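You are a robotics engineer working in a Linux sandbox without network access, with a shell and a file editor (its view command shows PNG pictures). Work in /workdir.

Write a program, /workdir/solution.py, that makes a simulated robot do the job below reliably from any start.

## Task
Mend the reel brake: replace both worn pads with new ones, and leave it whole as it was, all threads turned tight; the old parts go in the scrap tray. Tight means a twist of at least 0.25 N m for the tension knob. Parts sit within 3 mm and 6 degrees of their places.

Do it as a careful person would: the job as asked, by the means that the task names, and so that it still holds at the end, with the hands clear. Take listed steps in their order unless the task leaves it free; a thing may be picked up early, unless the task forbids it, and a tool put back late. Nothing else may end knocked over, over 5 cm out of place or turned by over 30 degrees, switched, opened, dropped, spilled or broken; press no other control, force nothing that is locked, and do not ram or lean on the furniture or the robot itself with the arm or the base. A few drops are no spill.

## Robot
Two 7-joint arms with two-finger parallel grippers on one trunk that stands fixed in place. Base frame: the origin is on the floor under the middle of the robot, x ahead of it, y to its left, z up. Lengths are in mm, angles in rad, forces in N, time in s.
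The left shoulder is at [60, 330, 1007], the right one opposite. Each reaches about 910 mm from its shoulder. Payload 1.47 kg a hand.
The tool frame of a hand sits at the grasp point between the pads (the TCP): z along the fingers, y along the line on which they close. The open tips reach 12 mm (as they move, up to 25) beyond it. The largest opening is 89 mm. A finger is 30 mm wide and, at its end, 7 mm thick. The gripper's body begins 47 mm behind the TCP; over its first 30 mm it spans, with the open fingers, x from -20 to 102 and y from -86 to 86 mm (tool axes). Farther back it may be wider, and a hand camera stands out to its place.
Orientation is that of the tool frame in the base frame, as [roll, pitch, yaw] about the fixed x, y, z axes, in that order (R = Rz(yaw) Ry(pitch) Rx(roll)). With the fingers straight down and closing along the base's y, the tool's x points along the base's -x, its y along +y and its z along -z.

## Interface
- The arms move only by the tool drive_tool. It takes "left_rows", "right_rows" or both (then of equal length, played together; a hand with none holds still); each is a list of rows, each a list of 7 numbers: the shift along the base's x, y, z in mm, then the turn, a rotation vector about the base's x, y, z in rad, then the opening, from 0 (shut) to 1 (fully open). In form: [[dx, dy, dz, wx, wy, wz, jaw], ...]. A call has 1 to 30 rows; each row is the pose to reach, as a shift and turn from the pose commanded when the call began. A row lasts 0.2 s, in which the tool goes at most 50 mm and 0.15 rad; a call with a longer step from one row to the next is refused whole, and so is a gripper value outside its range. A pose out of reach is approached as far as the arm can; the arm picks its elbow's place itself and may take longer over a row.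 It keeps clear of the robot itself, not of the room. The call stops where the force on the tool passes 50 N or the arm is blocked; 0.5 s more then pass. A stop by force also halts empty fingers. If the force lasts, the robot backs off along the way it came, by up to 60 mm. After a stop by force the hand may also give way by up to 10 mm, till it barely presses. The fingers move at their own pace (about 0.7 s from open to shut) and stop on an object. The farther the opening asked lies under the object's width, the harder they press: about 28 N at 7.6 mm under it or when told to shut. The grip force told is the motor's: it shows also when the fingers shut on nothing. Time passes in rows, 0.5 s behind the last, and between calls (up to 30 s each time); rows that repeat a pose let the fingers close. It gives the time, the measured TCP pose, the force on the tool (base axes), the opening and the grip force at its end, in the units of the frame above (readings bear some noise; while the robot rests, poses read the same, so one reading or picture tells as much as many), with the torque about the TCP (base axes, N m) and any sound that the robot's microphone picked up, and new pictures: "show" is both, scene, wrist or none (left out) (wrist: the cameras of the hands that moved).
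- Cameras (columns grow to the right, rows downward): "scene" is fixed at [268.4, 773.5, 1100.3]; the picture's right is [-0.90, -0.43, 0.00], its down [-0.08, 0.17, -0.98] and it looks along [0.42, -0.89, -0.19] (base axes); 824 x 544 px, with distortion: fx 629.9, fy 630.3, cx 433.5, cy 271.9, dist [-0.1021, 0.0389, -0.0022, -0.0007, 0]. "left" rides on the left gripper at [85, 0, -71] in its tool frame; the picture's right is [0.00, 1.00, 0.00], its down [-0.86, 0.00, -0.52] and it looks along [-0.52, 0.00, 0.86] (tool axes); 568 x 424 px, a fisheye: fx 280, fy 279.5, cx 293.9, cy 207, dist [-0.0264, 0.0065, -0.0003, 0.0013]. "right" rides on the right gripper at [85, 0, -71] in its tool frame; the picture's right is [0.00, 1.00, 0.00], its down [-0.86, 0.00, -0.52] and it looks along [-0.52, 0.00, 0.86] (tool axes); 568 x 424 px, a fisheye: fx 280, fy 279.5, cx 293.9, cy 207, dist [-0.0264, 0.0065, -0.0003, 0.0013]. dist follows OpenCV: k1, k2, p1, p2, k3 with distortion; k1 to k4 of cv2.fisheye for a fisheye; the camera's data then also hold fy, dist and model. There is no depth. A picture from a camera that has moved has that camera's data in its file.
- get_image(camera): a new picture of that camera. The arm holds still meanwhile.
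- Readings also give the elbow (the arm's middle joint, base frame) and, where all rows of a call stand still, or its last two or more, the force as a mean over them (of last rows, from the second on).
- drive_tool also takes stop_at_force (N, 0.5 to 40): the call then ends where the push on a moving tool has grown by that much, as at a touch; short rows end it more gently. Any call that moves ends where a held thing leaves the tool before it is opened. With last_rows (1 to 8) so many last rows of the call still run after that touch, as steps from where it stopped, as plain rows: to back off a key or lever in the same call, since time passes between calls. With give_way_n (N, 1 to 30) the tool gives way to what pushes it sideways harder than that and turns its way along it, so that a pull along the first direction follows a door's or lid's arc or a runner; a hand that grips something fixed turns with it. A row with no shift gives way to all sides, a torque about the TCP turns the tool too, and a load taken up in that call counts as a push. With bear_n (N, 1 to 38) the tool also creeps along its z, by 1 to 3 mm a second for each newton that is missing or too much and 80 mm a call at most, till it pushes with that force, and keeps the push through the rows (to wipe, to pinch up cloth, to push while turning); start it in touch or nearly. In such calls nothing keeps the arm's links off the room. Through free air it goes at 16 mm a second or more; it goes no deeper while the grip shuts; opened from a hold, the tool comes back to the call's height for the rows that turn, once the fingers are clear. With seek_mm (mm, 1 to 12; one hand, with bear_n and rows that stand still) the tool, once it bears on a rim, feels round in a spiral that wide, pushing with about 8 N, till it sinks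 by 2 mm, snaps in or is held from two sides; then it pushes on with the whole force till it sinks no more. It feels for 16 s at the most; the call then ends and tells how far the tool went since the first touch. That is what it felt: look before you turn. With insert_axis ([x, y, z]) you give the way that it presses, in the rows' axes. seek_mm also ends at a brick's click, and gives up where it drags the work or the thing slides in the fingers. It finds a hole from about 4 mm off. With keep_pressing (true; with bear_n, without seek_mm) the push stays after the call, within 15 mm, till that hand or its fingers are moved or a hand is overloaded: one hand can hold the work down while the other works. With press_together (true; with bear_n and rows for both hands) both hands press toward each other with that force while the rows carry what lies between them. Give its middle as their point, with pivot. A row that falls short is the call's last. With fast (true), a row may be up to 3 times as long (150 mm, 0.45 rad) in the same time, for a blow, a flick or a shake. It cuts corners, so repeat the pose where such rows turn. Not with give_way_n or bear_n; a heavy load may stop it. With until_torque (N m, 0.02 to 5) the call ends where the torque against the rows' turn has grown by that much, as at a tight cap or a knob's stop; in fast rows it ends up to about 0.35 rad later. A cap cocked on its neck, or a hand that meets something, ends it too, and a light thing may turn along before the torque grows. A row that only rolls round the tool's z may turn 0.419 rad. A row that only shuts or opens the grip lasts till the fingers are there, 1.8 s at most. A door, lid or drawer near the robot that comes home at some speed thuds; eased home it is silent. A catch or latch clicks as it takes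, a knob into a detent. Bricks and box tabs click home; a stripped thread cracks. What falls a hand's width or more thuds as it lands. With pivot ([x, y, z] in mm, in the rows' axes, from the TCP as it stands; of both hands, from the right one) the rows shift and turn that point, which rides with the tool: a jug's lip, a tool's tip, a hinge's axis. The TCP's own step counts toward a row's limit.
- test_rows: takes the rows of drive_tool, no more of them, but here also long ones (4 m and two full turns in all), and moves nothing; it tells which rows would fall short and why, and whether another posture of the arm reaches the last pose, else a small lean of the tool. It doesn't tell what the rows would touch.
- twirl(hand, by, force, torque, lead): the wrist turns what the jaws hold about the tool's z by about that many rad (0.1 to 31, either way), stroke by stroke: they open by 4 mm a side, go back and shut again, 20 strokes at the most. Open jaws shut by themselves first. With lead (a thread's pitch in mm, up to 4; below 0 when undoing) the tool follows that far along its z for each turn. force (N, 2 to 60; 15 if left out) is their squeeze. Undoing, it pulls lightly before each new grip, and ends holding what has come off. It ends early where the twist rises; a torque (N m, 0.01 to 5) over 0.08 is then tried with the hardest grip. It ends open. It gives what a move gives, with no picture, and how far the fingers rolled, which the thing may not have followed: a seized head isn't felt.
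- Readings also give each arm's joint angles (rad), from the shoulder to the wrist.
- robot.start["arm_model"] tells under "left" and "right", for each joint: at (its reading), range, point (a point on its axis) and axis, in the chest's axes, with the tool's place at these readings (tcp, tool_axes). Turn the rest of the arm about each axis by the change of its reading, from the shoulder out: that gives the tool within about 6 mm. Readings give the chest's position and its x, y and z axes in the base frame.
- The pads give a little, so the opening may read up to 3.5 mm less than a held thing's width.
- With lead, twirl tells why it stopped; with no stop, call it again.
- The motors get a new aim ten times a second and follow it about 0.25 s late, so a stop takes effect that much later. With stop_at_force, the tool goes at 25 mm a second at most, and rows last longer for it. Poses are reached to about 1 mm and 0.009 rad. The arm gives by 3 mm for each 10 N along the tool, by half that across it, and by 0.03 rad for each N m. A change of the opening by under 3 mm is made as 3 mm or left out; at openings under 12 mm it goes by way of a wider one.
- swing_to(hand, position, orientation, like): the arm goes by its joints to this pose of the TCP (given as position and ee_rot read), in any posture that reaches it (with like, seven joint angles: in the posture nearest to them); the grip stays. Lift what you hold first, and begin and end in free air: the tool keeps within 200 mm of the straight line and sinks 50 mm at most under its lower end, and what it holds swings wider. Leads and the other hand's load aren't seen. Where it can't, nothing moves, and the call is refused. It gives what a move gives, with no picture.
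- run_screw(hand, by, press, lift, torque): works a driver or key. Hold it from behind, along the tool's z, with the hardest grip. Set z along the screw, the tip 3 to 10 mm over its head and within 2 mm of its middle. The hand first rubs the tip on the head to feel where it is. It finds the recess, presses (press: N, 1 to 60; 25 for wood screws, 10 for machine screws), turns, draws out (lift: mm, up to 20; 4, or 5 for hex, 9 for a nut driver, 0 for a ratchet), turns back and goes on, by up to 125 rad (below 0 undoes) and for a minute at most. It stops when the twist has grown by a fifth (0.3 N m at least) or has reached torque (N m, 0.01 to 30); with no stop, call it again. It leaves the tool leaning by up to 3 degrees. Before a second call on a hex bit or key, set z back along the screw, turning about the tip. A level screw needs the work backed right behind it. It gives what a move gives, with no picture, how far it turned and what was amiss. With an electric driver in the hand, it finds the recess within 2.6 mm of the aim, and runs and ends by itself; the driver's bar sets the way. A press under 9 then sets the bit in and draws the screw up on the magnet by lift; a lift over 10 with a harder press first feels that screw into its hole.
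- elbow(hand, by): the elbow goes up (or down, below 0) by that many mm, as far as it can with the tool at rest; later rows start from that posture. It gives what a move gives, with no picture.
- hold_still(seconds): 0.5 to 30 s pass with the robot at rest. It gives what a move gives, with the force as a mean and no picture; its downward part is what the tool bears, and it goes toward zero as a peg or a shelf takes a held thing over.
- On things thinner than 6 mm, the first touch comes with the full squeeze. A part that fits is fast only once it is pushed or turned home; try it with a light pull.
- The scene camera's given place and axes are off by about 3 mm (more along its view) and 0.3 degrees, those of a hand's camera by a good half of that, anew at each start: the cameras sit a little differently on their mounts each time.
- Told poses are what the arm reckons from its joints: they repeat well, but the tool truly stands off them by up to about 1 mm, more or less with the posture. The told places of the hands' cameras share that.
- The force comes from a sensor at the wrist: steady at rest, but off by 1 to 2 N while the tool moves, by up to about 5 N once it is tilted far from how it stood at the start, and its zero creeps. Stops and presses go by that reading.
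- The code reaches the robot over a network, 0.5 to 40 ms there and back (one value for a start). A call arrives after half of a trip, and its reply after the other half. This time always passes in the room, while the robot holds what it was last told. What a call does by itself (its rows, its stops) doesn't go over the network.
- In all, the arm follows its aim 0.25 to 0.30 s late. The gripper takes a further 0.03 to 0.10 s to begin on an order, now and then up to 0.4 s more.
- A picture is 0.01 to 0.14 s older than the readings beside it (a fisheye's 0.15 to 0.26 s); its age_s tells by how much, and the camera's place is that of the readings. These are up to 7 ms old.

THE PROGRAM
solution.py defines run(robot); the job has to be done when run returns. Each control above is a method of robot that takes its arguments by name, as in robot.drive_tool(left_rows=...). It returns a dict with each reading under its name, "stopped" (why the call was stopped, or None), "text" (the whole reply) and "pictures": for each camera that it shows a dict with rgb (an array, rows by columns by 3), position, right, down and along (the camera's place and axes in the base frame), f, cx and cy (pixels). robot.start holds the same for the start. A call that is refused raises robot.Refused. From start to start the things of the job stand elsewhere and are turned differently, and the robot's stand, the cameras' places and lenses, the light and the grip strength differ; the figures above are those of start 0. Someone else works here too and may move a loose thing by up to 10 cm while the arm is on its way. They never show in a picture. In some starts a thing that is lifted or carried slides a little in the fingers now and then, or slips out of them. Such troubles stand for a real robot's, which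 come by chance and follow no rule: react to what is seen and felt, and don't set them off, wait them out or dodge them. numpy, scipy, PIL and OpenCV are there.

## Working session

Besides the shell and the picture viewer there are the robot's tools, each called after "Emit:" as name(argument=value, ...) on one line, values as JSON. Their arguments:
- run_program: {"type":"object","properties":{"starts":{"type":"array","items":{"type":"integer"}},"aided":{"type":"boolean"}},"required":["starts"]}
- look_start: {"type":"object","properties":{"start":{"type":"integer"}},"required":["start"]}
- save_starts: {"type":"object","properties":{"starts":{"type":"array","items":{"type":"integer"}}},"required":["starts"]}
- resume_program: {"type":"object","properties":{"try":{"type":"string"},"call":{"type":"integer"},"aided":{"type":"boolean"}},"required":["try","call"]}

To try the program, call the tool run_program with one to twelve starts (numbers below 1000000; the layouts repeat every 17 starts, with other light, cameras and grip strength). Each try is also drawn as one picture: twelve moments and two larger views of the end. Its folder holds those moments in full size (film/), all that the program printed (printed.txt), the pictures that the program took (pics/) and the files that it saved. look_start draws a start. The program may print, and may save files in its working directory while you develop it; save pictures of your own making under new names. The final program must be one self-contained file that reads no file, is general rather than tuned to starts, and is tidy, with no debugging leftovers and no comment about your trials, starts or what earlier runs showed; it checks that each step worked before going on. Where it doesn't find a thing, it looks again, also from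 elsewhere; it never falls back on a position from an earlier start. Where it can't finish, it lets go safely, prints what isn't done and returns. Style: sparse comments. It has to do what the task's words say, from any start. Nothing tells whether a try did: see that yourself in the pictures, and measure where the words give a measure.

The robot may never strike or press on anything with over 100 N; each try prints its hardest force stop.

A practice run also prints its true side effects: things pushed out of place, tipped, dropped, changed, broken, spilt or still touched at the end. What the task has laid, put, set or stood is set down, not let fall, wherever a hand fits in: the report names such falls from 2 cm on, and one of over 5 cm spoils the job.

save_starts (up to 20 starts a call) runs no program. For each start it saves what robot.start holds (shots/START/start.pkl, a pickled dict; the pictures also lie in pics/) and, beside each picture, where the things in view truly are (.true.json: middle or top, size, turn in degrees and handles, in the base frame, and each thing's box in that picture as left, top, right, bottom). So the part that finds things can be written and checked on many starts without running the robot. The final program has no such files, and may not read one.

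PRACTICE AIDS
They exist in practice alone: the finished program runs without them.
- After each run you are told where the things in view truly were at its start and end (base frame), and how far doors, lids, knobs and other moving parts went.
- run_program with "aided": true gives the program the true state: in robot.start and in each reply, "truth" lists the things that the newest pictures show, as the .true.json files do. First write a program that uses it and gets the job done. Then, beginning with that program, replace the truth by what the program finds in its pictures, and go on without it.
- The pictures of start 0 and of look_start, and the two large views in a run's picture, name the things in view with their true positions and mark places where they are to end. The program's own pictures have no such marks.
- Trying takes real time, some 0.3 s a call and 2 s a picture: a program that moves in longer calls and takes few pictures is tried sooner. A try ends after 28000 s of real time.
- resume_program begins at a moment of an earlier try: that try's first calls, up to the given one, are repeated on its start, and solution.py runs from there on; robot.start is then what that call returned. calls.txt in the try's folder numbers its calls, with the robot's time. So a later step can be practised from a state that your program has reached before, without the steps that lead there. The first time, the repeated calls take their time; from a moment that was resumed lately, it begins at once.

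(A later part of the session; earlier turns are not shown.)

```bash
cd /workdir && ls && ls runs | tail -20 && wc -l src/*.py && cat mk.sh
```

```text
__pycache__
dev
mk.sh
pics
runs
shots
solution.py
src
start0
004_start5
005_start5
006_start5
007_start5
008_start5
009_start5
010_start5
011_start0
011_start10
011_start13
011_start2
011_start4
011_start8
013_start0
013_start6
014_start0
014_start8
015_start0
015_start6
015_start8
  414 src/a_vision.py
  679 src/b_job.py
   33 src/h_elbow.py
   75 src/h_log.py
 1201 total
#!/bin/bash
# usage: mk.sh [harness files...]
cd /workdir/src; cat a_vision.py b_job.py "$@" > ../solution.py; cat a_vision.py b_job.py > ../dev/full.py; python -m py_compile ../solution.py
```

```bash
cd /workdir && cat src/a_vision.py
```

```text
"""Mend the reel brake: strip the spindle, scrap the worn pads, rebuild with the new ones."""
from collections import namedtuple
from itertools import islice, product

import cv2
import numpy as np
from scipy.spatial.transform import Rotation as Rot

Kind = namedtuple('Kind', 'name width height hole bevel colour')
Slab = namedtuple('Slab', 'half height taper bevel colour')
# The part's centre in the tool frame, the tilt that levels it, and whether it can go on the spindle so.
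Grip = namedtuple('Grip', 'centre level exact')

KNOB = Kind('tension knob', 43.8, 22, 8.05, 3.7, 'red')
COLLAR = Kind('spring collar', 38, 9, 8.8, 1.3, 'steel')
SPRING = Kind('coil spring', 28, 32, 0, 2.5, 'yellow')
PLATE = Kind('pressure plate', 50, 10, 8.8, 1.3, 'yellow')
DISC = Kind('brake disc', 50, 14, 8.8, 1.3, 'steel')
WORN_PAD = Kind('worn pad', 56, 6, 8.8, 0.4, 'dark')
NEW_PAD = Kind('new pad', 56, 6, 8.8, 0.4, 'cork')
STACK = (WORN_PAD, DISC, WORN_PAD, PLATE, SPRING, COLLAR, KNOB)
BASE = Slab((59.65, 59.65, 0), 11.9, 0, 2.3, 'blue')
TRAY = Slab((85, 60, 0), 30, 6, 1, 'warm')

BENCH = 740.0
TRAY_FLOOR, REST_TOP, FLANGE, SPINDLE_TOP = BENCH + 4, BENCH + 12, BENCH + 58, BENCH + 157.6
KNOB_HOME = FLANGE + sum(kind.height for kind in STACK) - KNOB.height / 2
THREAD, PITCH = 10.5, 1.75
LOBE = np.pi / 3
STROKE = 4 * LOBE
TIGHT = 0.45
TILT = 0.63  # leaning by this much, the gripper's body passes the spindle
SKEWS = np.radians([50, 65, 80, 35, 95, 110, 125, 25])  # the hand's heading against the arm's, best first
STANCES = [(np.radians(skew), tilt) for skew, tilt in
           ((50, TILT), (60, 0), (180, 0), (300, 0), (90, TILT), (25, TILT))]
FULL_OPENING, SPARE = 89, 16
GOOD_FIT = 0.42
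ATTEMPTS = 10

# Ranges of log(red / green), log(blue / green) and log(green), taken against the bench.
COLOURS = {
    'bench': ((-0.3, -0.2, -0.9), (0.12, 0.14, 0.5)),
    'blue': ((-9, 0.45, -9), (0.2, 9, 9)),
    'red': ((0.9, -0.4, -9), (9, 0.6, 9)),
    'yellow': ((0.25, -9, -1.2), (0.9, -0.55, 9)),
    'warm': ((0.3, -9, -0.8), (0.95, 0.05, 9)),
    'cork': ((0.35, -0.75, -0.6), (0.9, 0, 9)),
    'steel': ((0.14, 0.05, -0.6), (0.48, 0.45, 0.75)),
    'dark': ((0.2, -0.4, -9), (0.75, 0.4, -0.4)),
}

UP = np.array([0.0, 0.0, 1.0])
CELL = 2
GRID = np.moveaxis(np.mgrid[200:1100:CELL, -700:800:CELL], 0, -1).astype(float)


class Mishap(Exception):
    """A step went wrong and may be tried again."""


# ---------------------------------------------------------------- geometry

def unit(vectors):
    return vectors / (np.linalg.norm(vectors, axis=-1, keepdims=True) + 1e-12)


def apart(a, b):
    return np.linalg.norm(a[..., :2] - b[..., :2], axis=-1)


def nearest(angle, wanted, period):
    return angle + period * np.round((wanted - angle) / period)


def heading(angle):
    return np.stack([np.cos(angle), np.sin(angle), 0 * angle], -1)


def attitude(yaw_tilt):
    """The tool's turn: fingers down, then swung forward by the tilt along the yaw's heading."""
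    return Rot.from_euler('ZY', np.multiply(yaw_tilt, [1, -1])) * Rot.from_rotvec([0, np.pi, 0])


def part_turn(pose):
    """A part's pose is its centre, its lean about x and y, and its spin."""
    return Rot.from_rotvec([*pose[3:5], 0]) * Rot.from_rotvec(UP * pose[5])


def on_bench(points, place):
    return Rot.from_rotvec(UP * place[2]).apply(points) + [*place[:2], BENCH]


def box(low, high):
    return np.array(list(product(*np.linspace(low, high, 7).T)))


def drum(radius, low, high):
    rim = heading(np.arange(24) * np.pi / 12)
    return np.concatenate([r * rim + z * UP for r, z in product((radius, radius / 2), (low, high))])


def finger_tip(opening):
    return np.sqrt(54.7 ** 2 - (opening / 2 - 9.4) ** 2) - 30


def fingers(opening):
    y, z = opening / 2, finger_tip(opening)
    links = (box((-15, y, z - 18), (15, y + 7.5, z)), box((-15, y, z - 48), (15, y + 13, z - 18)),
             box((-20, y - 10, -60), (20, y + 42, z - 48)))
    return [link * [1, side, 1] for link in links for side in (1, -1)]


def hand(opening):
    camera, palm = box((20, -25, -105), (102, 25, -47)), box((-20, -60, -77), (40, 60, -47))
    return np.concatenate([*fingers(opening), camera, palm, drum(65, -190, -77), drum(120, -310, -190)])


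def cells(points):
    index = np.rint((points[..., :2] - GRID[0, 0]) / CELL).astype(int)
    return np.clip(index, 0, np.subtract(GRID.shape[:2], 1))


def stamp(image, solid, value):
    cv2.fillConvexPoly(image, cv2.convexHull(np.int32(cells(solid)[:, ::-1])), float(value))


def disc(radius):
    return cv2.getStructuringElement(cv2.MORPH_ELLIPSE, (2 * round(radius / CELL) + 1,) * 2)


def clearance(relief, pose, points):
    placed = attitude(pose[3:]).apply(points) + pose[:3]
    return np.min(placed[:, 2] - relief[tuple(cells(placed).T)])


def spaced(poses, step, turn):
    """The line through tool poses (x, y, z, yaw, tilt) in short steps, without its first point."""
    line = []
    for a, b in zip(poses[:-1], poses[1:]):
        count = max(np.linalg.norm((b - a)[:3]) / step, np.linalg.norm((b - a)[3:]) / turn, 1)
        line.extend(np.linspace(a, b, int(np.ceil(count)) + 1)[1:])
    return np.array(line)


# ---------------------------------------------------------------- seeing

class View:
    """A hand camera's picture; `clear` marks the pixels that nothing known covers."""

    def __init__(self, picture, mount):
        self.picture = picture
        self.remount(mount)
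        red, green, blue = cv2.split(cv2.GaussianBlur(np.float32(picture['rgb']), (0, 0), 0.7))
        self.contrast = cv2.merge([(red + green + blue) / 3, 1.5 * (red - green), blue - green])
        tint = np.log(cv2.merge([(red + 8) / (green + 8), (blue + 8) / (green + 8), green + 8]))
        bench = (tint[..., :2] < -0.1).all(-1) & (green > np.maximum(red * 1.1, 40))
        self.tint = tint - (np.median(tint[bench], axis=0) if bench.any() else 0)
        self.clear = np.zeros(red.shape, np.uint8)
        cv2.circle(self.clear, (int(picture['cx']), int(picture['cy'])), int(picture['f']), 1, -1)
        self.clear[:4] = self.clear[345:] = 0

    def remount(self, mount):
        """Correct the camera's told place by a shift (mm) and a turn (mrad) in its own axes."""
        axes = np.array([self.picture[name] for name in ('right', 'down', 'along')])
        self.eye = self.picture['position'] + mount[:3] @ axes
        self.axes = Rot.from_rotvec(mount[3:] / 1000).as_matrix() @ axes

    def project(self, points):
        lens, rays = self.picture, (points - self.eye) @ self.axes.T
        radius = np.hypot(rays[..., 0], rays[..., 1]) + 1e-9
        angle = np.arctan2(radius, rays[..., 2])
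        scale = angle * np.polyval([*lens['dist'][::-1], 1], angle ** 2) / radius
        return rays[..., :2] * scale[..., None] * [lens['f'], lens['fy']] + [lens['cx'], lens['cy']]

    def hide(self, solids):
        for solid in solids:
            hull = cv2.convexHull(np.int32(self.project(solid).clip(-2000, 2000).round()))
            cv2.fillConvexPoly(self.clear, hull, 0)
            cv2.polylines(self.clear, [hull], True, 0, 5)
        return self

    def shows(self, colour, points):
        """For a 2-D array of points: 1 where the colour shows, -1 where another does, 0 if hidden."""
        low, high = COLOURS[colour]
        inside = np.float32(((self.tint > low) & (self.tint < high)).all(-1))
        return sample((2 * inside - 1) * self.clear, self.project(points))

    def edges(self, points, tangents, reach):
        """The strongest edge across each outline point: its pixel, normal, weight and visibility."""
        pixels = self.project(points)
        normals = unit((self.project(points + 0.1 * tangents) - pixels)[:, ::-1] * [1, -1])
        steps = np.arange(-reach - 1, reach + 1.1, 0.5)
        profile = sample(self.contrast, pixels[:, None] + steps[:, None] * normals[:, None])
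        slope = np.linalg.norm(profile[:, 2:] - profile[:, :-2], axis=-1)
        best = np.argmax((slope * np.exp(-0.5 * (steps[1:-1] / reach) ** 2))[:, 1:-1], 1) + 1
        before, peak, after = (slope[np.arange(len(best)), best + i] for i in (-1, 0, 1))
        bend = np.minimum(before - 2 * peak + after, -1e-3)
        shift = steps[best + 1] + 0.25 * np.clip((before - after) / bend, -2, 2)
        weight = np.minimum(1, peak / 12) * (peak > np.maximum(0.98 * np.maximum(before, after), 4))
        return pixels + shift[:, None] * normals, normals, weight, sample(self.clear, pixels[None])[0] > 0


def sample(image, pixels):
    return cv2.remap(image, np.float32(pixels), None, cv2.INTER_LINEAR)


def plans(views, colour, height):
    level = np.dstack([GRID, np.full(GRID.shape[:2], height)])
    return np.array([view.shows(colour, level) for view in views])


def plan(views, colour, height):
    """A map of the plane at this height, from 1 where all views show the colour to -1 where none does."""
    layers = plans(views, colour, height)
    return layers.sum(0) / np.maximum(abs(layers).sum(0), 1)


def match(evidence, radius, half=(0, 0), yaw=0.0):
    """How well a disc or rounded rectangle stands out from its surroundings, at each cell; 1 at best."""
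    margin = (min(half) + radius) / 2 + 2
    size = int((np.hypot(*half) + radius + margin) / CELL)
    x, y = np.mgrid[-size:size + 1, -size:size + 1] * CELL
    along, across = x * np.cos(yaw) + y * np.sin(yaw), y * np.cos(yaw) - x * np.sin(yaw)
    outside = np.hypot(np.maximum(abs(along) - half[0], 0), np.maximum(abs(across) - half[1], 0)) - radius
    body, band = outside < 0, (outside > 2) & (outside < margin)
    kernel = np.float32(body / body.sum() - band / band.sum()) / 2
    return cv2.filter2D(evidence, -1, kernel, borderType=cv2.BORDER_CONSTANT)


def peaks(score, least, spacing):
    score = score.copy()
    while score.max() > least:
        place = GRID[np.unravel_index(score.argmax(), score.shape)]
        yield place
        score[apart(GRID, place) < spacing] = least


def grazed(core, along, out, side, radius, eye):
    """The line that shows on a rounded edge between a wall and a top or bottom, and which of these face the eye."""
    ray = eye - core
    wall, cap = (out * ray).sum(1) > 0, side * ray[:, 2] > 0
    normal = unit(np.cross(along, ray))
    normal *= np.sign((normal * (out + side * UP)).sum(1))[:, None]
    return core + radius * np.where((wall & cap)[:, None], out, normal), wall, cap


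def slab_outline(slab, place, eye):
    turn = Rot.from_rotvec(UP * place[2])
    eye = turn.inv().apply(eye - [*place[:2], BENCH])
    out = heading(np.repeat(np.arange(4), 17) * np.pi / 2)
    along = np.cross(UP, out)
    core = (out + along * np.tile(np.linspace(-0.83, 0.83, 17), 4)[:, None]) * slab.half - out * slab.bevel
    facing = unit(out * slab.height - UP * slab.taper)
    lines = []
    for edge, side in ((core + slab.bevel * UP - slab.taper * out, -1), (core + (slab.height - slab.bevel) * UP, 1)):
        points, wall, cap = grazed(edge, along, facing, side, slab.bevel, eye)
        lines.append((on_bench(points, place), turn.apply(along), wall ^ cap))
    return joined(lines)


def part_outline(kind, pose, eye):
    turn = part_turn(pose)
    eye = turn.inv().apply(eye - pose[:3])
    angles = np.arange(72) * np.pi / 36
    radius, ends = np.full(72, kind.width / 2), [kind.height / 2, -kind.height / 2]
    if kind is KNOB:
        off = (angles + LOBE / 2) % LOBE - LOBE / 2
        lobes = 20.8 * np.cos(off) + np.sqrt(np.maximum(4.2 ** 2 - (20.8 * np.sin(off)) ** 2, 0))
        radius, ends[1] = np.maximum(radius, lobes), -3.8
    rim, spokes = (radius - kind.bevel)[:, None] * heading(angles), heading(angles[::3])
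    along = unit(np.roll(rim, -1, 0) - np.roll(rim, 1, 0))
    ring = kind not in (KNOB, SPRING)
    lines = []
    for z, side in zip(ends, (1, -1)):
        lift = UP * (z - side * kind.bevel)
        points, wall, cap = grazed(rim + lift, along, np.cross(along, UP), side, kind.bevel, eye)
        lines.append((points, along, wall | cap if ring else wall ^ cap))
        if ring:
            core = (kind.hole + kind.bevel) * spokes + lift
            points, _, cap = grazed(core, np.cross(UP, spokes), -spokes, side, kind.bevel, eye)
            lines.append((points, np.cross(UP, spokes), cap))
    if kind is KNOB:
        lines.append((kind.hole * spokes + 10.6 * UP, np.cross(UP, spokes), np.full(24, eye[2] > 11)))
    else:
        heights = np.arange(ends[1] + 1.5, ends[0] - 1)[:, None] * UP
        distance = np.hypot(*eye[:2])
        for side in (1, -1):
            angle = np.arctan2(eye[1], eye[0]) + side * np.arccos(min(1, kind.width / 2 / distance))
            lines.append((kind.width / 2 * heading(angle) + heights, 0 * heights + UP,
                          np.full(len(heights), distance > kind.width)))
    points, tangents, shown = joined(lines)
    return turn.apply(points) + pose[:3], turn.apply(tangents), shown


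def joined(lines):
    return [np.concatenate(column) for column in zip(*lines)]


def fit(views, outline, guess, doubt, reaches=(10, 6, 3, 2, 2)):
    """Lay outline(state, view) on the views' edges; gives the state and the share of it that fits."""
    state, doubt = np.array(guess, float), np.array(doubt, float)
    for reach in reaches:
        found, total = [], 0
        for view in views:
            points, tangents, shown = outline(state, view)
            pixels, normals, weight, clear = view.edges(points, tangents, reach)
            use = shown & clear
            found.append((view, use, pixels[use], normals[use], weight[use]))
            total += max(use.sum(), shown.sum() / 2)

        def misfit(trial):
            return np.concatenate([((view.project(outline(trial, view)[0][use]) - pixels) * normals).sum(1)
                                   for view, use, pixels, normals, _ in found])

        weight, error = np.concatenate([edge[-1] for edge in found]), misfit(state)
        slopes = np.array([(misfit(state + nudge) - error) * 1e4 for nudge in np.diag(doubt / 1e4)])
        step = np.zeros(len(state))
        for _ in range(5):
            pull = slopes * weight / (reach ** 2 / 4 + 4 * (error + step @ slopes) ** 2)
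            step = -np.linalg.solve(pull @ slopes.T + np.eye(len(state)), pull @ error + (state - guess) / doubt)
        state = state + step * doubt
    return state, np.sum(weight * (abs(error + step @ slopes) < 1)) / total


def fit_part(views, kind, guess, doubt):
    spins = (0, LOBE / 3, -LOBE / 3) if kind is KNOB else (0,)
    fits = [fit(views, lambda pose, view: part_outline(kind, pose, view.eye), guess + np.eye(6)[5] * spin,
                [*doubt, 0.2 if kind is KNOB else 1e-3]) for spin in spins]
    return max(fits, key=lambda result: result[1])


def find_slab(views, slab, bonus=0.0):
    """The place (x, y, yaw) of the base or the tray, or None."""
    evidence = np.minimum(*(plan(views, slab.colour, BENCH + z) for z in (-slab.taper, slab.height)))
    yaws = np.radians(np.arange(-90, 90, 6))
    scores = [match(evidence, 4, np.subtract(slab.half[:2], 4), yaw) + bonus for yaw in yaws]
    best = np.argmax([score.max() for score in scores])
    for place in peaks(scores[best], 0.5, 0):
        return fit(views, lambda state, view: slab_outline(slab, state, view.eye),
                   [*place, yaws[best]], [6, 6, 0.06], (6, 4, 3, 2))[0]
    return None


def find_brake(views):
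    return find_slab(views, BASE, 0.3 * match(plan(views, KNOB.colour, KNOB_HOME + 6), KNOB.width / 2) - 0.1)


def likeness(views, kind, height):
    """A map of how well a part with its centre at this height would fit the colours seen."""
    return np.minimum(*(match(plan(views, kind.colour, height + end * kind.height), kind.width / 2)
                        for end in (-0.5, 0.5)))


def find_pads(views):
    height = REST_TOP + NEW_PAD.height / 2
    places = peaks(likeness(views, NEW_PAD, height), 0.45, NEW_PAD.width)
    return [np.r_[place, height] for place in islice(places, 2)]


def find_pose(views, kind, near):
    """The pose of a part that may lie any way up near this place, or None."""
    fits = []
    for lean, floor in [(0, BENCH), (0, REST_TOP), *product((0.25, 0.55, 0.9, 1.25, np.pi / 2), [BENCH])]:
        height = floor + (kind.width * np.sin(lean) + kind.height * np.cos(lean)) / 2
        for place in islice(peaks(likeness(views, kind, height) * (apart(GRID, near) < 45), 0.15, 0), 1):
            for angle in np.arange(12 if lean else 1) * np.pi / 6:
                guess = np.r_[place, height, lean * heading(angle)]
                fits.append(fit_part(views, kind, guess, [4, 4, 3, 0.15, 0.15]))
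    pose, quality = max(fits, key=lambda result: result[1], default=(None, 0))
    if quality < GOOD_FIT:
        return None
    if np.hypot(*pose[3:5]) < 0.09:
        pose[3:5] = 0
        for floor in (REST_TOP, TRAY_FLOOR, BENCH):
            if abs(pose[2] - kind.height / 2 - floor) < 2:
                pose[2] = floor + kind.height / 2
    return pose


def map_bench(views, known):
    """Maps of the distance from the bench's edge and of the height of what stands at its back."""
    free = np.uint8((plans(views, 'bench', BENCH) > 0).any(0))
    for solid in known:
        stamp(free, solid, 1)
    free = cv2.morphologyEx(cv2.morphologyEx(free, cv2.MORPH_CLOSE, disc(6)), cv2.MORPH_OPEN, disc(10))
    _, labels, sizes, _ = cv2.connectedComponentsWithStats(free)
    top = np.zeros_like(free)
    stamp(top, GRID[labels == 1 + sizes[1:, cv2.CC_STAT_AREA].argmax()], 1)
    taken = cv2.morphologyEx(top & (1 - free), cv2.MORPH_OPEN, disc(30))
    return distances(top), np.float32(BENCH + np.minimum(3 * CELL * taken.cumsum(0), 280))


def distances(mask):
    return CELL * cv2.distanceTransform(np.uint8(mask), cv2.DIST_L2, 5)


def calibrate(views, base):
    """The camera's mounting error, the base's place and the fit's quality, from views round the whole brake."""
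    def outline(state, view):
        view.remount(state[:6])
        shift = state[10:].reshape(-1, 3)[views.index(view)]
        points, tangents, shown = slab_outline(BASE, state[6:9], view.eye)
        rays = unit((view.eye - points)[:, :2])
        toward = state[6:8] - points[:, :2]
        behind = ((toward * rays).sum(1) > 0) & (abs((toward[:, ::-1] * rays) @ [1, -1]) < 34)
        knob = part_outline(KNOB, np.r_[state[6:8], KNOB_HOME, 0, 0, state[9]], view.eye)
        points, tangents, shown = joined([(points, tangents, shown & ~behind), knob])
        return points + shift, tangents, shown

    knob, _ = fit_part(views, KNOB, np.r_[base[:2], KNOB_HOME, 0, 0, 0], [5, 5, 2, 1e-3, 1e-3])
    guess = np.r_[np.zeros(6), knob[:2], base[2], knob[5], np.zeros(3 * len(views))]
    doubt = np.r_[[1.5] * 3, [2] * 3, 10, 10, 0.05, 0.1, [0.3] * 3 * len(views)]
    state, quality = fit(views, outline, guess, doubt, (8, 5, 3, 2, 2))
    return state[:6], state[6:9], quality
```

```bash
cd /workdir && cat src/b_job.py
```

```text
# ---------------------------------------------------------------- parts and grips

class Part:
    """`place` is spindle, near spindle (maybe on it), hand, bench, tray, loose (anywhere else) or lost."""

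    def __init__(self, kind, centre, place):
        self.kind, self.pose, self.place = kind, np.r_[centre, 0, 0, 0], place

    def shape(self):
        return drum(self.kind.width / 2 + 3 * (self.kind is KNOB), -self.kind.height / 2, self.kind.height / 2)

    def solid(self):
        return part_turn(self.pose).apply(self.shape()) + self.pose[:3]


def make_grip(kind, tilt, bite, ahead=2, lean=0.0, exact=False):
    """The grip with the fingers' lowest corner `bite` under the part's centre and `ahead` short of it."""
    side = np.sign(tilt)
    centre = [15 * side, 0, finger_tip(kind.width)] + attitude([0, tilt]).inv().apply([ahead * side, 0, bite])
    return Grip(centre, tilt + lean, exact)


def spindle_grip(kind, raised):
    overhang = raised and kind in (WORN_PAD, NEW_PAD)
    return make_grip(kind, 0 if kind is KNOB else TILT, kind.height / 2 + (1.6 if overhang else -1.9), exact=True)


def tool_pose(centre, grip, yaw, tilt):
    return np.r_[centre[:3] - attitude([yaw, tilt]).apply(grip.centre), yaw, tilt]


def rescue_grips(part, arm):
    """Ways to take a part that leans, lies on its side or is hemmed in, so that it can be set down level."""
    kind, axis = part.kind, part_turn(part.pose).apply(UP)
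    lean, toward = np.arccos(min(axis[2], 1)), np.arctan2(axis[1], axis[0])
    if lean == 0:
        sides, deepest = [(arm.skewed(part.pose, skew), 0) for skew in SKEWS], kind.height / 2 - 1.9
    else:
        leans = [lean] if kind is KNOB else [lean, lean - np.pi]
        middle = arm.skewed(part.pose, np.pi)
        sides = [(nearest(toward + np.pi * (way < 0), middle, 2 * np.pi), way * angle)
                 for way, angle in product((1, -1), leans)]
        deepest = min(part.pose[2] - BENCH - 1.9, 13)
    closed = hand(kind.width)
    bites = [deepest, *(bite for bite in (8, 4, 2) if bite < deepest)]
    for bite, tilt, ahead, (yaw, lean) in product(bites, (0, 0.3, -0.3, TILT, -TILT, -0.95), (10, 2, -5), sides):
        grip = make_grip(kind, tilt, bite, ahead, lean)
        cover = bite - max(ahead * np.tan(abs(tilt)), -ahead / np.tan(abs(tilt) + 1e-9) * (tilt != 0))
        lowest = attitude([0, grip.level]).apply(closed - grip.centre)[:, 2].min()
        if cover > -0.5 and -0.97 < grip.level < TILT + 0.02 and lowest > -kind.height / 2 - 2:
            yield tool_pose(part.pose, grip, yaw, tilt), grip


# ---------------------------------------------------------------- one arm

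class Arm:
    """`pose` is the wanted (x, y, z, yaw, tilt), its yaw unwrapped; `aim` is what the robot has as commanded."""

    def __init__(self, robot, side):
        self.robot, self.side = robot, side
        self.sign = 1 if side == 'left' else -1
        self.shoulder = np.array([60.0, 330.0 * self.sign, 1007.0])
        self.home = np.array([505.0, 25.0 + 345.0 * self.sign, 1040.0])
        self.mount, self.spindle = np.zeros(6), None
        self.jaw, self.load, self.grip = FULL_OPENING, None, None
        self.read(robot.start)
        forward = self.turn.apply([-1, 0, 0])
        wound = self.skewed(self.position, np.pi - robot.start[side + '_joint angles'][6])
        self.pose = np.r_[self.position, nearest(np.arctan2(forward[1], forward[0]), wound, 2 * np.pi), 0]
        self.aim = self.position, self.turn
        self.views = [self.view(robot.start)]

    def read(self, reply):
        self.position = np.array(reply[self.side + '_position'])
        self.turn = Rot.from_euler('xyz', reply[self.side + '_ee_rot'])
        self.twist = reply[self.side + '_moment'][2]
        self.opening = reply[self.side + '_opening']
        self.elbow = np.array(reply[self.side + '_elbow'])

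    def skewed(self, point, skew):
        x, y = point[:2] - self.shoulder[:2]
        return np.arctan2(y, x) - self.sign * skew

    def carried(self):
        if not self.load:
            return []
        return [attitude([0, self.grip.level]).inv().apply(self.load.shape()) + self.grip.centre]

    def body(self, opening=None):
        return np.concatenate([hand(opening or self.opening), *self.carried()])

    def holds(self):
        return -3.6 < self.opening - self.load.kind.width < (8 if self.load.kind is KNOB else 1.6)

    def view(self, reply):
        solids = [self.turn.apply(solid) + self.position for solid in fingers(self.opening) + self.carried()]
        return View(reply['pictures'][self.side], self.mount).hide(solids)

    def look(self):
        self.rest()
        return self.view(self.robot.get_image(camera=self.side))

    def rows(self, poses):
        turns = (attitude(poses[:, 3:]) * self.aim[1].inv()).as_rotvec()
        for before, turn in zip(turns, turns[1:]):
            if np.linalg.norm(turn - before) > np.pi:
                turn -= 2 * np.pi * unit(turn)
        rows = np.c_[poses[:, :3] - self.aim[0], turns, np.full(len(poses), self.jaw / FULL_OPENING)]
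        return {self.side + '_rows': rows.tolist()}

    def reaches(self, path):
        picks = np.unique(np.linspace(0, len(path) - 1, 24).astype(int))
        return 'short' not in self.robot.test_rows(**self.rows(path[picks]))['text']

    def play(self, poses, **limits):
        """Drive through the poses; True if one of the limits ended the move."""
        reply = self.robot.drive_tool(**self.rows(poses), **limits)
        self.read(reply)
        stopped = reply['stopped'] or ''
        if stopped:
            line = spaced([self.pose, *poses], 0.1, 0.004)
            turned = (attitude(line[:, 3:]) * self.turn.inv()).magnitude()
            poses = line[[np.argmin(np.hypot(np.linalg.norm(line[:, :3] - self.position, axis=1), 60 * turned))]]
        self.pose = poses[-1].copy()
        self.aim = self.pose[:3].copy(), attitude(self.pose[3:])
        if 'measured' in stopped:
            self.aim = self.position, self.turn
        if self.load and not self.holds():
            raise Mishap('it slipped out of the fingers')
        if stopped and 'asked' not in stopped:
            raise Mishap(stopped)
        return bool(stopped)

    def follow(self, path, turn=0.13, **limits):
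        poses = spaced([self.pose, *path], 30 if self.load else 45, turn)
        turned = np.abs(poses[-1, 3:] - self.pose[3:]).sum()
        calls = max(len(poses) / 30, turned / 2.2 if turn < 0.15 else 0)
        return any(self.play(rows, **limits) for rows in np.array_split(poses, int(np.ceil(calls))))

    def shift(self, z=0.0, yaw=0.0, **options):
        return self.follow([self.pose + [0, 0, z, yaw, 0]], **options)

    def rest(self):
        self.read(self.robot.hold_still(seconds=0.5))

    def settle(self):
        if np.linalg.norm(self.position - self.pose[:3]) > 2:
            self.rest()
        if np.linalg.norm(self.position - self.pose[:3]) > 0.8:
            self.aim = self.position, self.turn
            self.shift()

    def raise_elbow(self):
        """Left to itself the elbow may sink sideways, toward the wall."""
        line = unit(self.position + self.turn.apply([0, 0, -247]) - self.shoulder)
        bend = self.elbow - self.shoulder
        bend -= (bend @ line) * line
        sag = np.linalg.norm(bend) * np.hypot(*line[:2]) - bend[2]
        if sag > 12:
            self.read(self.robot.elbow(hand=self.side, by=float(sag)))

    def open(self, width):
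        self.load, self.jaw = None, min(width, FULL_OPENING)
        self.shift()

    def shut(self, part, grip):
        self.jaw = 0
        self.shift()
        self.load, self.grip, part.place = part, grip, 'hand'
        if not self.holds():
            self.load, part.place = None, 'lost'
            raise Mishap('the fingers did not shut on it')


# ---------------------------------------------------------------- the job

class Job:
    def __init__(self, robot):
        self.robot = robot
        self.left, self.right = self.arms = Arm(robot, 'left'), Arm(robot, 'right')
        self.arm = self.left
        self.parts, self.fixtures, self.tray = [], [], None
        self.inland, self.backdrop = None, np.full(GRID.shape[:2], BENCH, np.float32)
        self.wall, self.attempt = -np.inf, 0
        self.to_do = ['find the brake, the new pads and the tray']

    # What stands where

    def things(self, skip):
        return [part.solid() for part in self.parts if part is not skip and part.place not in ('hand', 'lost')]

    def column(self):
        shapes = drum(24, BENCH, FLANGE), drum(8, FLANGE, SPINDLE_TOP)
        return [shape + [*self.arm.spindle, 0] for shape in shapes]

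    def tray_solids(self):
        x, y, _ = TRAY.half
        walls = box((x - 7, -y, 0), (x, y, TRAY.height)), box((-x, y - 7, 0), (x, y, TRAY.height))
        floor = box((-x, -y, 0), (x, y, TRAY_FLOOR - BENCH))
        return [on_bench(solid * [side, side, 1], self.tray) for solid in (floor, *walls) for side in (1, -1)]

    def solids(self, skip=None):
        return self.fixtures + self.column() + self.tray_solids() + self.things(skip) if self.parts else []

    def relief(self, margin, skip=None):
        """The height of everything on the bench, widened by the margin."""
        heights = np.full_like(self.backdrop, BENCH)
        for solid in sorted(self.solids(skip), key=lambda solid: solid[:, 2].max()):
            stamp(heights, solid, solid[:, 2].max())
        return cv2.dilate(np.maximum(heights, self.backdrop), disc(margin))

    def seat(self, part):
        """Where the part's centre lies once it is dropped over the spindle."""
        under = sum(other.kind.height for other in self.parts if other.place == 'spindle' and other is not part)
        return np.r_[self.arm.spindle, FLANGE + under + part.kind.height / 2 + THREAD * (part.kind is KNOB)]

    def place_of(self, part):
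        offset = Rot.from_rotvec(-UP * self.tray[2]).apply([*(part.pose[:2] - self.tray[:2]), 0])
        if (abs(offset) < np.subtract(TRAY.half, (24, 24, -1))).all() and part.pose[2] < BENCH + TRAY.height:
            return 'tray'
        standing = not part.pose[3:5].any() and part.pose[2] < TRAY_FLOOR + part.kind.height / 2 + 1
        return 'bench' if standing and apart(part.pose, self.arm.spindle) > 90 else 'loose'

    # Getting about

    def route(self, goal):
        """A path from straight over the hand to straight over the goal, no higher than it has to be."""
        start, body = self.arm.pose, self.arm.body()
        corners = [start, goal]
        if abs(goal[3] - start[3]) > 1.6:
            corners[1:1] = [np.r_[(start + share * (goal - start))[:3], end[3], 0]
                            for share, end in ((0.25, start), (0.75, goal))]
        path = np.r_[[start], spaced(corners, 20, 0.125)]
        ceiling = np.maximum(self.relief(24) + 12, BENCH + 42)
        need = np.array([max(pose[2] - clearance(ceiling, pose, body), min(start[2], goal[2])) for pose in path])
        need[[0, -1]] = np.maximum(need[[0, -1]], [start[2], goal[2]])
        steps = np.diff(path[:, [0, 1, 3, 4]], axis=0, prepend=path[:1, [0, 1, 3, 4]]) * [1, 1, 60, 60]
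        along = np.linalg.norm(steps, axis=1).cumsum()
        path[:, 2] = (need - 1.5 * abs(along[:, None] - along)).max(1)
        path[-1, 2] = need[-1]
        return path

    def rise(self, **limits):
        return self.arm.follow(self.route(self.arm.pose)[:1], **limits)

    def travel(self, goal):
        path = self.route(goal)
        if path[0, 2] > self.arm.pose[2] + 1:
            self.arm.follow(path[:1])
        self.arm.raise_elbow()
        self.arm.follow(path[1:])

    def in_reach(self, goal):
        path, body = np.r_[self.route(goal), [goal]], self.arm.body()
        leftmost = min(attitude(pose[3:]).apply(body)[:, 1].min() + pose[1] for pose in path[len(path) // 2:])
        return leftmost > self.wall and self.arm.reaches(path)

    def choose(self, options):
        """The first (pose, grip) that the arm can get to, or None."""
        return next((option for option in islice(options, 30) if self.in_reach(option[0])), None)

    def roomy(self, options, body, part):
        """The options in which the body touches nothing but the part, those with most room first."""
        options = list(options)
        for margin in (12, 6, 2):
            relief = self.relief(margin, part)
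            clear = [clearance(relief, pose, body) > -0.5 for pose, _ in options]
            yield from (option for option, free in zip(options, clear) if free)
            options = [option for option, free in zip(options, clear) if not free]

    def skews(self):
        return np.roll(SKEWS, -(self.attempt // 2))

    def go_home(self, skew=1.0):
        self.travel(np.r_[self.arm.home, self.arm.skewed(self.arm.home, skew), 0.15])

    def use(self, arm):
        if arm is not self.arm:
            self.go_home()
            self.arm = arm

    def arms_for(self, part, point):
        usual = self.right if part.kind is WORN_PAD else self.left
        if part.kind is KNOB:
            usual = min(self.arms, key=lambda arm: apart(arm.shoulder, arm.spindle))
        return sorted(self.arms, key=lambda arm: apart(arm.shoulder, point) - 180 * (arm is usual))

    def circle(self, point, count):
        """Views of what lies under the point, from different sides."""
        views = []
        for skew, tilt in STANCES:
            yaw = self.arm.skewed(point, skew)
            pose = np.r_[point - 100 * tilt * heading(yaw), yaw, tilt]
            if len(views) < count and self.in_reach(pose):
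                self.travel(pose)
                views.append(self.arm.look())
        return views

    # Finding things

    def survey(self):
        for arm in self.arms:
            arm.shift()
            arm.shift(yaw=arm.skewed(arm.home, 1.0) - arm.pose[3], turn=0.4)
        for skew in (1.0, 2.0, 3.0):
            for self.arm in self.arms:
                self.go_home(skew)
                self.arm.views.append(self.arm.look())
            views = self.left.views + self.right.views
            base, self.tray, pads = find_brake(views), find_slab(views, TRAY), find_pads(views)
            if base is not None and self.tray is not None and len(pads) == 2:
                break
        else:
            raise Mishap('not all of them are to be seen')
        self.lay_out(base, pads)
        for arm in sorted(self.arms, key=lambda arm: -apart(arm.shoulder, base)):
            self.use(arm)
            for _ in range(2):
                views = self.circle(np.r_[base[:2], SPINDLE_TOP + 38], 4)
                arm.mount, base, quality = calibrate(views, base)
                if quality > 0.55:
                    break
            else:
                raise Mishap('the brake could not be measured')
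            arm.spindle = base[:2]
            arm.views += views
            for view in arm.views:
                view.remount(arm.mount)
        self.lay_out(base, pads)
< truncated lines 332-343 >
...negative(BASE.half), np.add(BASE.half, UP * BASE.height))
        self.fixtures = [rest] + [on_bench(solid, base) for solid in (plate, *bolts)]
        self.inland, self.backdrop = map_bench(self.left.views + self.right.views, self.solids())
        self.wall = GRID[self.inland > 0][:, 1].min() + 15  # a wall runs along the bench's right end

    def find_tray(self):
        self.use(self.right)
        views = []
        for skew in (1.0, 2.0, 3.0):
            self.go_home(skew)
            views.append(self.arm.look().hide(self.column()))
            tray = find_slab(views, TRAY)
            if tray is not None:
                self.tray = tray
                return
        raise Mishap('the tray is not to be seen')

    def cover(self, part):
        """What could be mistaken for the part."""
        return self.column() + self.things(part) + (self.tray_solids() if part.kind.colour in ('yellow', 'cork') else [])

    def confirm(self, part):
        """Look for the part, standing level, at or near its place; gives how far off it is."""
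        view, doubt = self.arm.look(), [5, 5, 0.3, 1e-3, 1e-3]
        pose, quality = fit_part([view], part.kind, part.pose, doubt)
        if quality < 0.6:
            score = likeness([view.hide(self.cover(part))], part.kind, part.pose[2])
            for place in islice(peaks(score * (apart(GRID, part.pose) < 130), 0.2, 0), 1):
                other = fit_part([view], part.kind, np.r_[place, part.pose[2:]], doubt)
                pose, quality = max((pose, quality), other, key=lambda result: result[1])
        if quality < GOOD_FIT:
            part.place = 'lost'
            raise Mishap('it is not where it was')
        moved = apart(pose, part.pose)
        part.pose[[0, 1, 5]] = pose[[0, 1, 5]]
        return moved

    def search(self, part):
        first, second = self.arms_for(part, part.pose)
        last, over = np.r_[part.pose[:2], 960], np.r_[first.spindle, 980]
        stations = ((first, last, 1.0), (first, over, 2.5), (first, over, 4.5),
                    (first, first.home, 1.0), (second, second.home, 1.0), (second, over, 1.0))
        rejected = []
        for arm, point, skew in stations:
            self.use(arm)
            yaw = arm.skewed(point, skew)
            pose = np.r_[point - 30 * heading(yaw), yaw, 0]
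            if not self.in_reach(pose):
                continue
            self.travel(pose)
            score = likeness([arm.look().hide(self.cover(part))], part.kind, BENCH + 4 + part.kind.height / 2)
            score *= (self.inland > 0) * (self.backdrop == BENCH)
            for place in islice(peaks(score - apart(GRID, last) / 3000, 0.2, 50), 3):
                if all(apart(place, other) > 30 for other in rejected):
                    self.use(self.arms_for(part, place)[0])
                    views = [view.hide(self.cover(part)) for view in self.circle(np.r_[place, BENCH + 110], 3)]
                    pose = find_pose(views, part.kind, place) if views else None
                    if pose is not None:
                        part.pose = pose
                        part.place = self.place_of(part)
                        return
                    rejected.append(place)
        part.place, part.pose = 'near spindle', np.r_[self.seat(part), 0, 0, 0]
        raise Mishap('it is nowhere to be seen')

    # Taking and putting

    def close_on(self, part, pose, grip):
        self.travel(pose)
        self.arm.settle()
        if self.arm.follow([pose], stop_at_force=6) and self.arm.pose[2] > pose[2] + 2:
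            raise Mishap('something is in the way of the fingers')
        self.arm.settle()
        self.arm.shut(part, grip)

    def pick_up(self, part, just_seen):
        kind, chosen = part.kind, None
        body, level = hand(kind.width + SPARE), not part.pose[3:5].any()
        usual = spindle_grip(kind, part.pose[2] > REST_TOP and apart(part.pose, self.arm.spindle) > 95)
        for arm in self.arms_for(part, part.pose):
            self.use(arm)
            arm.open(kind.width + SPARE)
            options = [(tool_pose(part.pose, usual, self.grip_yaw(part, skew), usual.level), usual)
                       for skew in self.skews() if level]
            chosen = (self.choose(self.roomy(options, body, part))
                      or self.choose(self.roomy(rescue_grips(part, arm), body, part)))
            if chosen:
                break
        else:
            part.place = 'lost'
            raise Mishap('the fingers cannot get at it')
        pose, grip = chosen
        if not just_seen:
            self.travel(pose + [0, 0, 85, 0, 0])
            if self.confirm(part) > 8:
                raise Mishap('it has been moved')
            yaw = nearest(part.pose[5], pose[3], LOBE) if kind is KNOB else pose[3]
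            pose = tool_pose(part.pose, grip, yaw, pose[4])
        try:
            self.close_on(part, pose, grip)
        except Mishap:
            part.place = 'lost'
            raise

    def grip_yaw(self, part, skew):
        if part.kind is KNOB:
            return nearest(part.pose[5], self.arm.skewed(part.pose, skew + LOBE / 2), LOBE)
        return self.arm.skewed(part.pose, skew)

    def spindle_pose(self, centre, grip):
        options = ((tool_pose(centre, grip, self.arm.skewed(centre, skew), grip.level), grip) for skew in self.skews())
        chosen = self.choose(options)
        if not chosen:
            raise Mishap('the spindle is out of reach')
        return chosen[0]

    def take_off(self, part):
        self.use(self.arms_for(part, self.arm.spindle)[0])
        arm, grip = self.arm, spindle_grip(part.kind, True)
        if part.kind is KNOB:
            self.unscrew(part, grip)
        else:
            arm.open(part.kind.width + SPARE)
            self.close_on(part, self.spindle_pose(self.seat(part), grip), grip)
        if self.rise(stop_at_force=14) and self.rise(stop_at_force=14):
            raise Mishap('it sticks on the spindle')

    def set_down(self, part, spots, tilts, floor, gap):
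        arm, width = self.arm, part.kind.width
        closed, options = arm.body(), []
        for spot, tilt, skew in product(spots, tilts, self.skews()):
            pose = tool_pose(np.r_[spot[:2], 0], arm.grip, arm.skewed(spot, skew), tilt)
            pose[2] = floor - attitude(pose[3:]).apply(closed)[:, 2].min()
            options.append((pose, spot))
        chosen = self.choose(self.roomy(options, arm.body(width + gap), part))
        if not chosen:
            raise Mishap('there is no room to set it down')
        pose, spot = chosen
        self.travel(pose)
        arm.follow([pose - [0, 0, 8, 0, 0]], stop_at_force=3.5)
        if arm.pose[2] > pose[2] + 7:
            self.fixtures.append(drum(width / 2, BENCH, floor + 7) + [*spot[:2], 0])
            raise Mishap('something is in the way where it should go')
        arm.open(width + gap)
        part.pose = np.r_[spot[:2], floor + part.kind.height / 2, 0, 0, arm.pose[3]]
        part.place = 'loose'
        arm.shift(85)
        self.confirm(part)

    def park(self, part):
        arm = self.arm
        room, reach = distances(self.relief(0) <= BENCH), apart(GRID, arm.shoulder)
        cost = apart(GRID, arm.spindle) + 4 * np.maximum(100 - room, 0) + 3 * np.maximum(130 - self.inland, 0)
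        for point in [arm.spindle] + [other.pose for other in self.parts if other.place == 'loose']:
            cost += 4 * np.maximum(165 - apart(GRID, point), 0)
        own_side = arm.sign * (GRID[..., 1] - arm.spindle[1]) > -30
        allowed = own_side & (room > 45) & (self.inland > 70) & (reach > 380) & (reach < 680)
        spots = list(islice(peaks(np.where(allowed, -cost, -np.inf), -np.inf, 50), 8))
        self.set_down(part, spots, [arm.grip.level], BENCH, 12)
        part.place = self.place_of(part)

    def scrap(self, part):
        if self.attempt:
            self.find_tray()
        spots = on_bench([(x, y, 0) for x, y in product((-34, 34, -38, 38, -30, 30), (0, -10, 10))], self.tray)
        self.set_down(part, spots, self.arm.grip.level - np.array([0.23, 0, 0.4]), TRAY_FLOOR, 7)
        self.find_tray()
        part.place = self.place_of(part)

    def put_on(self, part):
        """Lower the part over the spindle, feeling round for the way if it lands early."""
        arm, seat = self.arm, self.seat(part)
        if part.kind is KNOB:
            pose = tool_pose(seat, arm.grip, arm.skewed(seat, np.pi) + STROKE / 2, 0)
        else:
            pose = self.spindle_pose(seat, arm.grip)
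        self.travel(pose)
        arm.settle()
        tries = [np.zeros(3), np.zeros(3), *(2.4 * heading(np.arange(6) * 2 * np.pi * 5 / 6))]
        for offset in tries:
            arm.follow([np.r_[pose[:2] + offset[:2], arm.pose[2:]]], stop_at_force=8)
            arm.settle()
            if not arm.shift(pose[2] - 6 - arm.pose[2], stop_at_force=5):
                break
            if arm.pose[2] < pose[2] + 5:
                part.place, part.pose = 'near spindle', np.r_[seat, 0, 0, 0]
                if part.kind is KNOB:
                    self.screw_down(part)
                else:
                    arm.open(part.kind.width + SPARE)
                part.place = 'spindle'
                self.rise()
                return
            arm.shift(3)
        arm.grip = arm.grip._replace(exact=False)
        raise Mishap('it does not go down on its seat')

    # The knob

    def measure_knob(self, part, yaw):
        """Set the knob's height and spin from two views on the spindle; the hand ends over it near this yaw."""
        arm, views = self.arm, []
        for angle in (arm.skewed(arm.spindle, np.pi), yaw):
            self.travel(np.r_[arm.spindle, SPINDLE_TOP + 48, angle, 0])
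            views.append(arm.look())
        fits = [fit_part(views, KNOB, np.r_[arm.spindle, KNOB_HOME + rise, 0, 0, 0], [1, 1, 4, 0.02, 0.02])
                for rise in (0, THREAD / 2, THREAD)]
        pose, quality = max(fits, key=lambda result: result[1])
        if quality < GOOD_FIT:
            part.place = 'lost'
            raise Mishap('it is not on the spindle')
        part.pose = np.r_[arm.spindle, pose[2], 0, 0, pose[5]]

    def new_hold(self, part, yaw):
        arm, grip = self.arm, self.arm.grip
        arm.open(KNOB.width + 22)
        part.place = 'near spindle'
        arm.follow([np.r_[arm.spindle, arm.pose[2:]]])
        arm.shift(yaw=nearest(arm.pose[3], yaw, LOBE) - arm.pose[3], turn=0.4)
        arm.settle()
        arm.shut(part, grip)

    def unscrew(self, part, grip):
        arm, lead = self.arm, PITCH * STROKE / (2 * np.pi)
        start = arm.skewed(arm.spindle, np.pi) - STROKE / 2
        arm.open(KNOB.width + 22)
        self.measure_knob(part, start)
        self.close_on(part, tool_pose(part.pose, grip, nearest(part.pose[5], start, LOBE), 0), grip)
        arm.shift(yaw=0.15, turn=0.05)
        for _ in range(16):
            arm.shift(lead, start + STROKE - arm.pose[3], turn=0.4)
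            part.pose[2] += lead
            held = arm.pose.copy()
            if part.pose[2] > KNOB_HOME + THREAD - 2.5:
                if not arm.shift(7, stop_at_force=6):
                    return
                arm.follow([held])
            self.new_hold(part, start)
        raise Mishap('it does not come off')

    def screw_down(self, part):
        arm, lead = self.arm, PITCH * STROKE / (2 * np.pi)
        start = arm.pose[3]
        for _ in range(16):
            if arm.shift(-lead, -STROKE, turn=0.3, until_torque=TIGHT) and self.twist_tight():
                break
            self.new_hold(part, start)
        else:
            raise Mishap('it does not come tight')
        arm.open(KNOB.width + 22)
        part.place = 'near spindle'
        self.measure_knob(part, arm.skewed(arm.spindle, 1.0))
        if abs(part.pose[2] - KNOB_HOME) > 3:
            part.place = 'near spindle'
            raise Mishap('it jams before it is down')

    def twist_tight(self):
        for _ in range(10):
            self.arm.shift(yaw=-0.015)
            self.arm.rest()
            if self.arm.twist > TIGHT:
                return True
        return False

    # The whole

    def recover(self, part):
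        arm = self.arm
        if arm.load and not arm.holds():
            centre = arm.position + arm.turn.apply(arm.grip.centre)
            arm.load, part.place, part.pose = None, 'lost', np.r_[centre, 0, 0, 0]
            if apart(centre, arm.spindle) < 12:
                part.place, part.pose[:3] = 'near spindle', self.seat(part)
        if arm.load:
            part.place = 'hand'
        else:
            arm.open(max(arm.opening, part.kind.width + 12))
        self.rise(stop_at_force=14)

    def bring(self, part, goal):
        trouble = None
        for self.attempt in range(ATTEMPTS):
            try:
                if trouble:
                    self.recover(part)
                trouble, lost = None, part.place == 'lost'
                if lost:
                    self.search(part)
                if part.place == 'near spindle' or part.place == 'spindle' != goal:
                    self.take_off(part)
                elif part.place not in (goal, 'hand'):
                    self.pick_up(part, lost)
                if part.place == 'hand':
                    if goal == 'spindle' and self.arm.grip.exact:
                        self.put_on(part)
                    elif goal == 'tray' and self.arm is self.right:
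                        self.scrap(part)
                    else:
                        self.park(part)
                if part.place == goal:
                    return
            except (Mishap, self.robot.Refused) as error:
                trouble = error
        raise Mishap(trouble or 'it does not stay there')

    def mend(self):
        self.survey()
        stack, fresh = self.parts[:len(STACK)], self.parts[len(STACK):]
        steps = [(part, 'tray' if part.kind is WORN_PAD else 'bench') for part in reversed(stack)]
        steps += [(fresh.pop() if part.kind is WORN_PAD else part, 'spindle') for part in stack]
        self.to_do = [f'{part.kind.name} to the {goal}' for part, goal in steps]
        for part, goal in steps:
            self.bring(part, goal)
            self.to_do.pop(0)

    def withdraw(self):
        part = self.arm.load
        for step in (self.recover, self.park) if part else ():
            try:
                if self.arm.load:
                    step(part)
            except (Mishap, self.robot.Refused):
                continue
        if self.arm.load:
            self.arm.shift(BENCH - self.arm.pose[2], stop_at_force=4)
            self.arm.open(part.kind.width + SPARE)
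        self.go_home()


def run(robot):
    job = Job(robot)
    for stage in (job.mend, job.withdraw):
        try:
            stage()
        except (Mishap, robot.Refused) as error:
            print('Stopped:', error)
    print('Not done: ' + '; '.join(job.to_do) if job.to_do else 'The brake is mended.')
```

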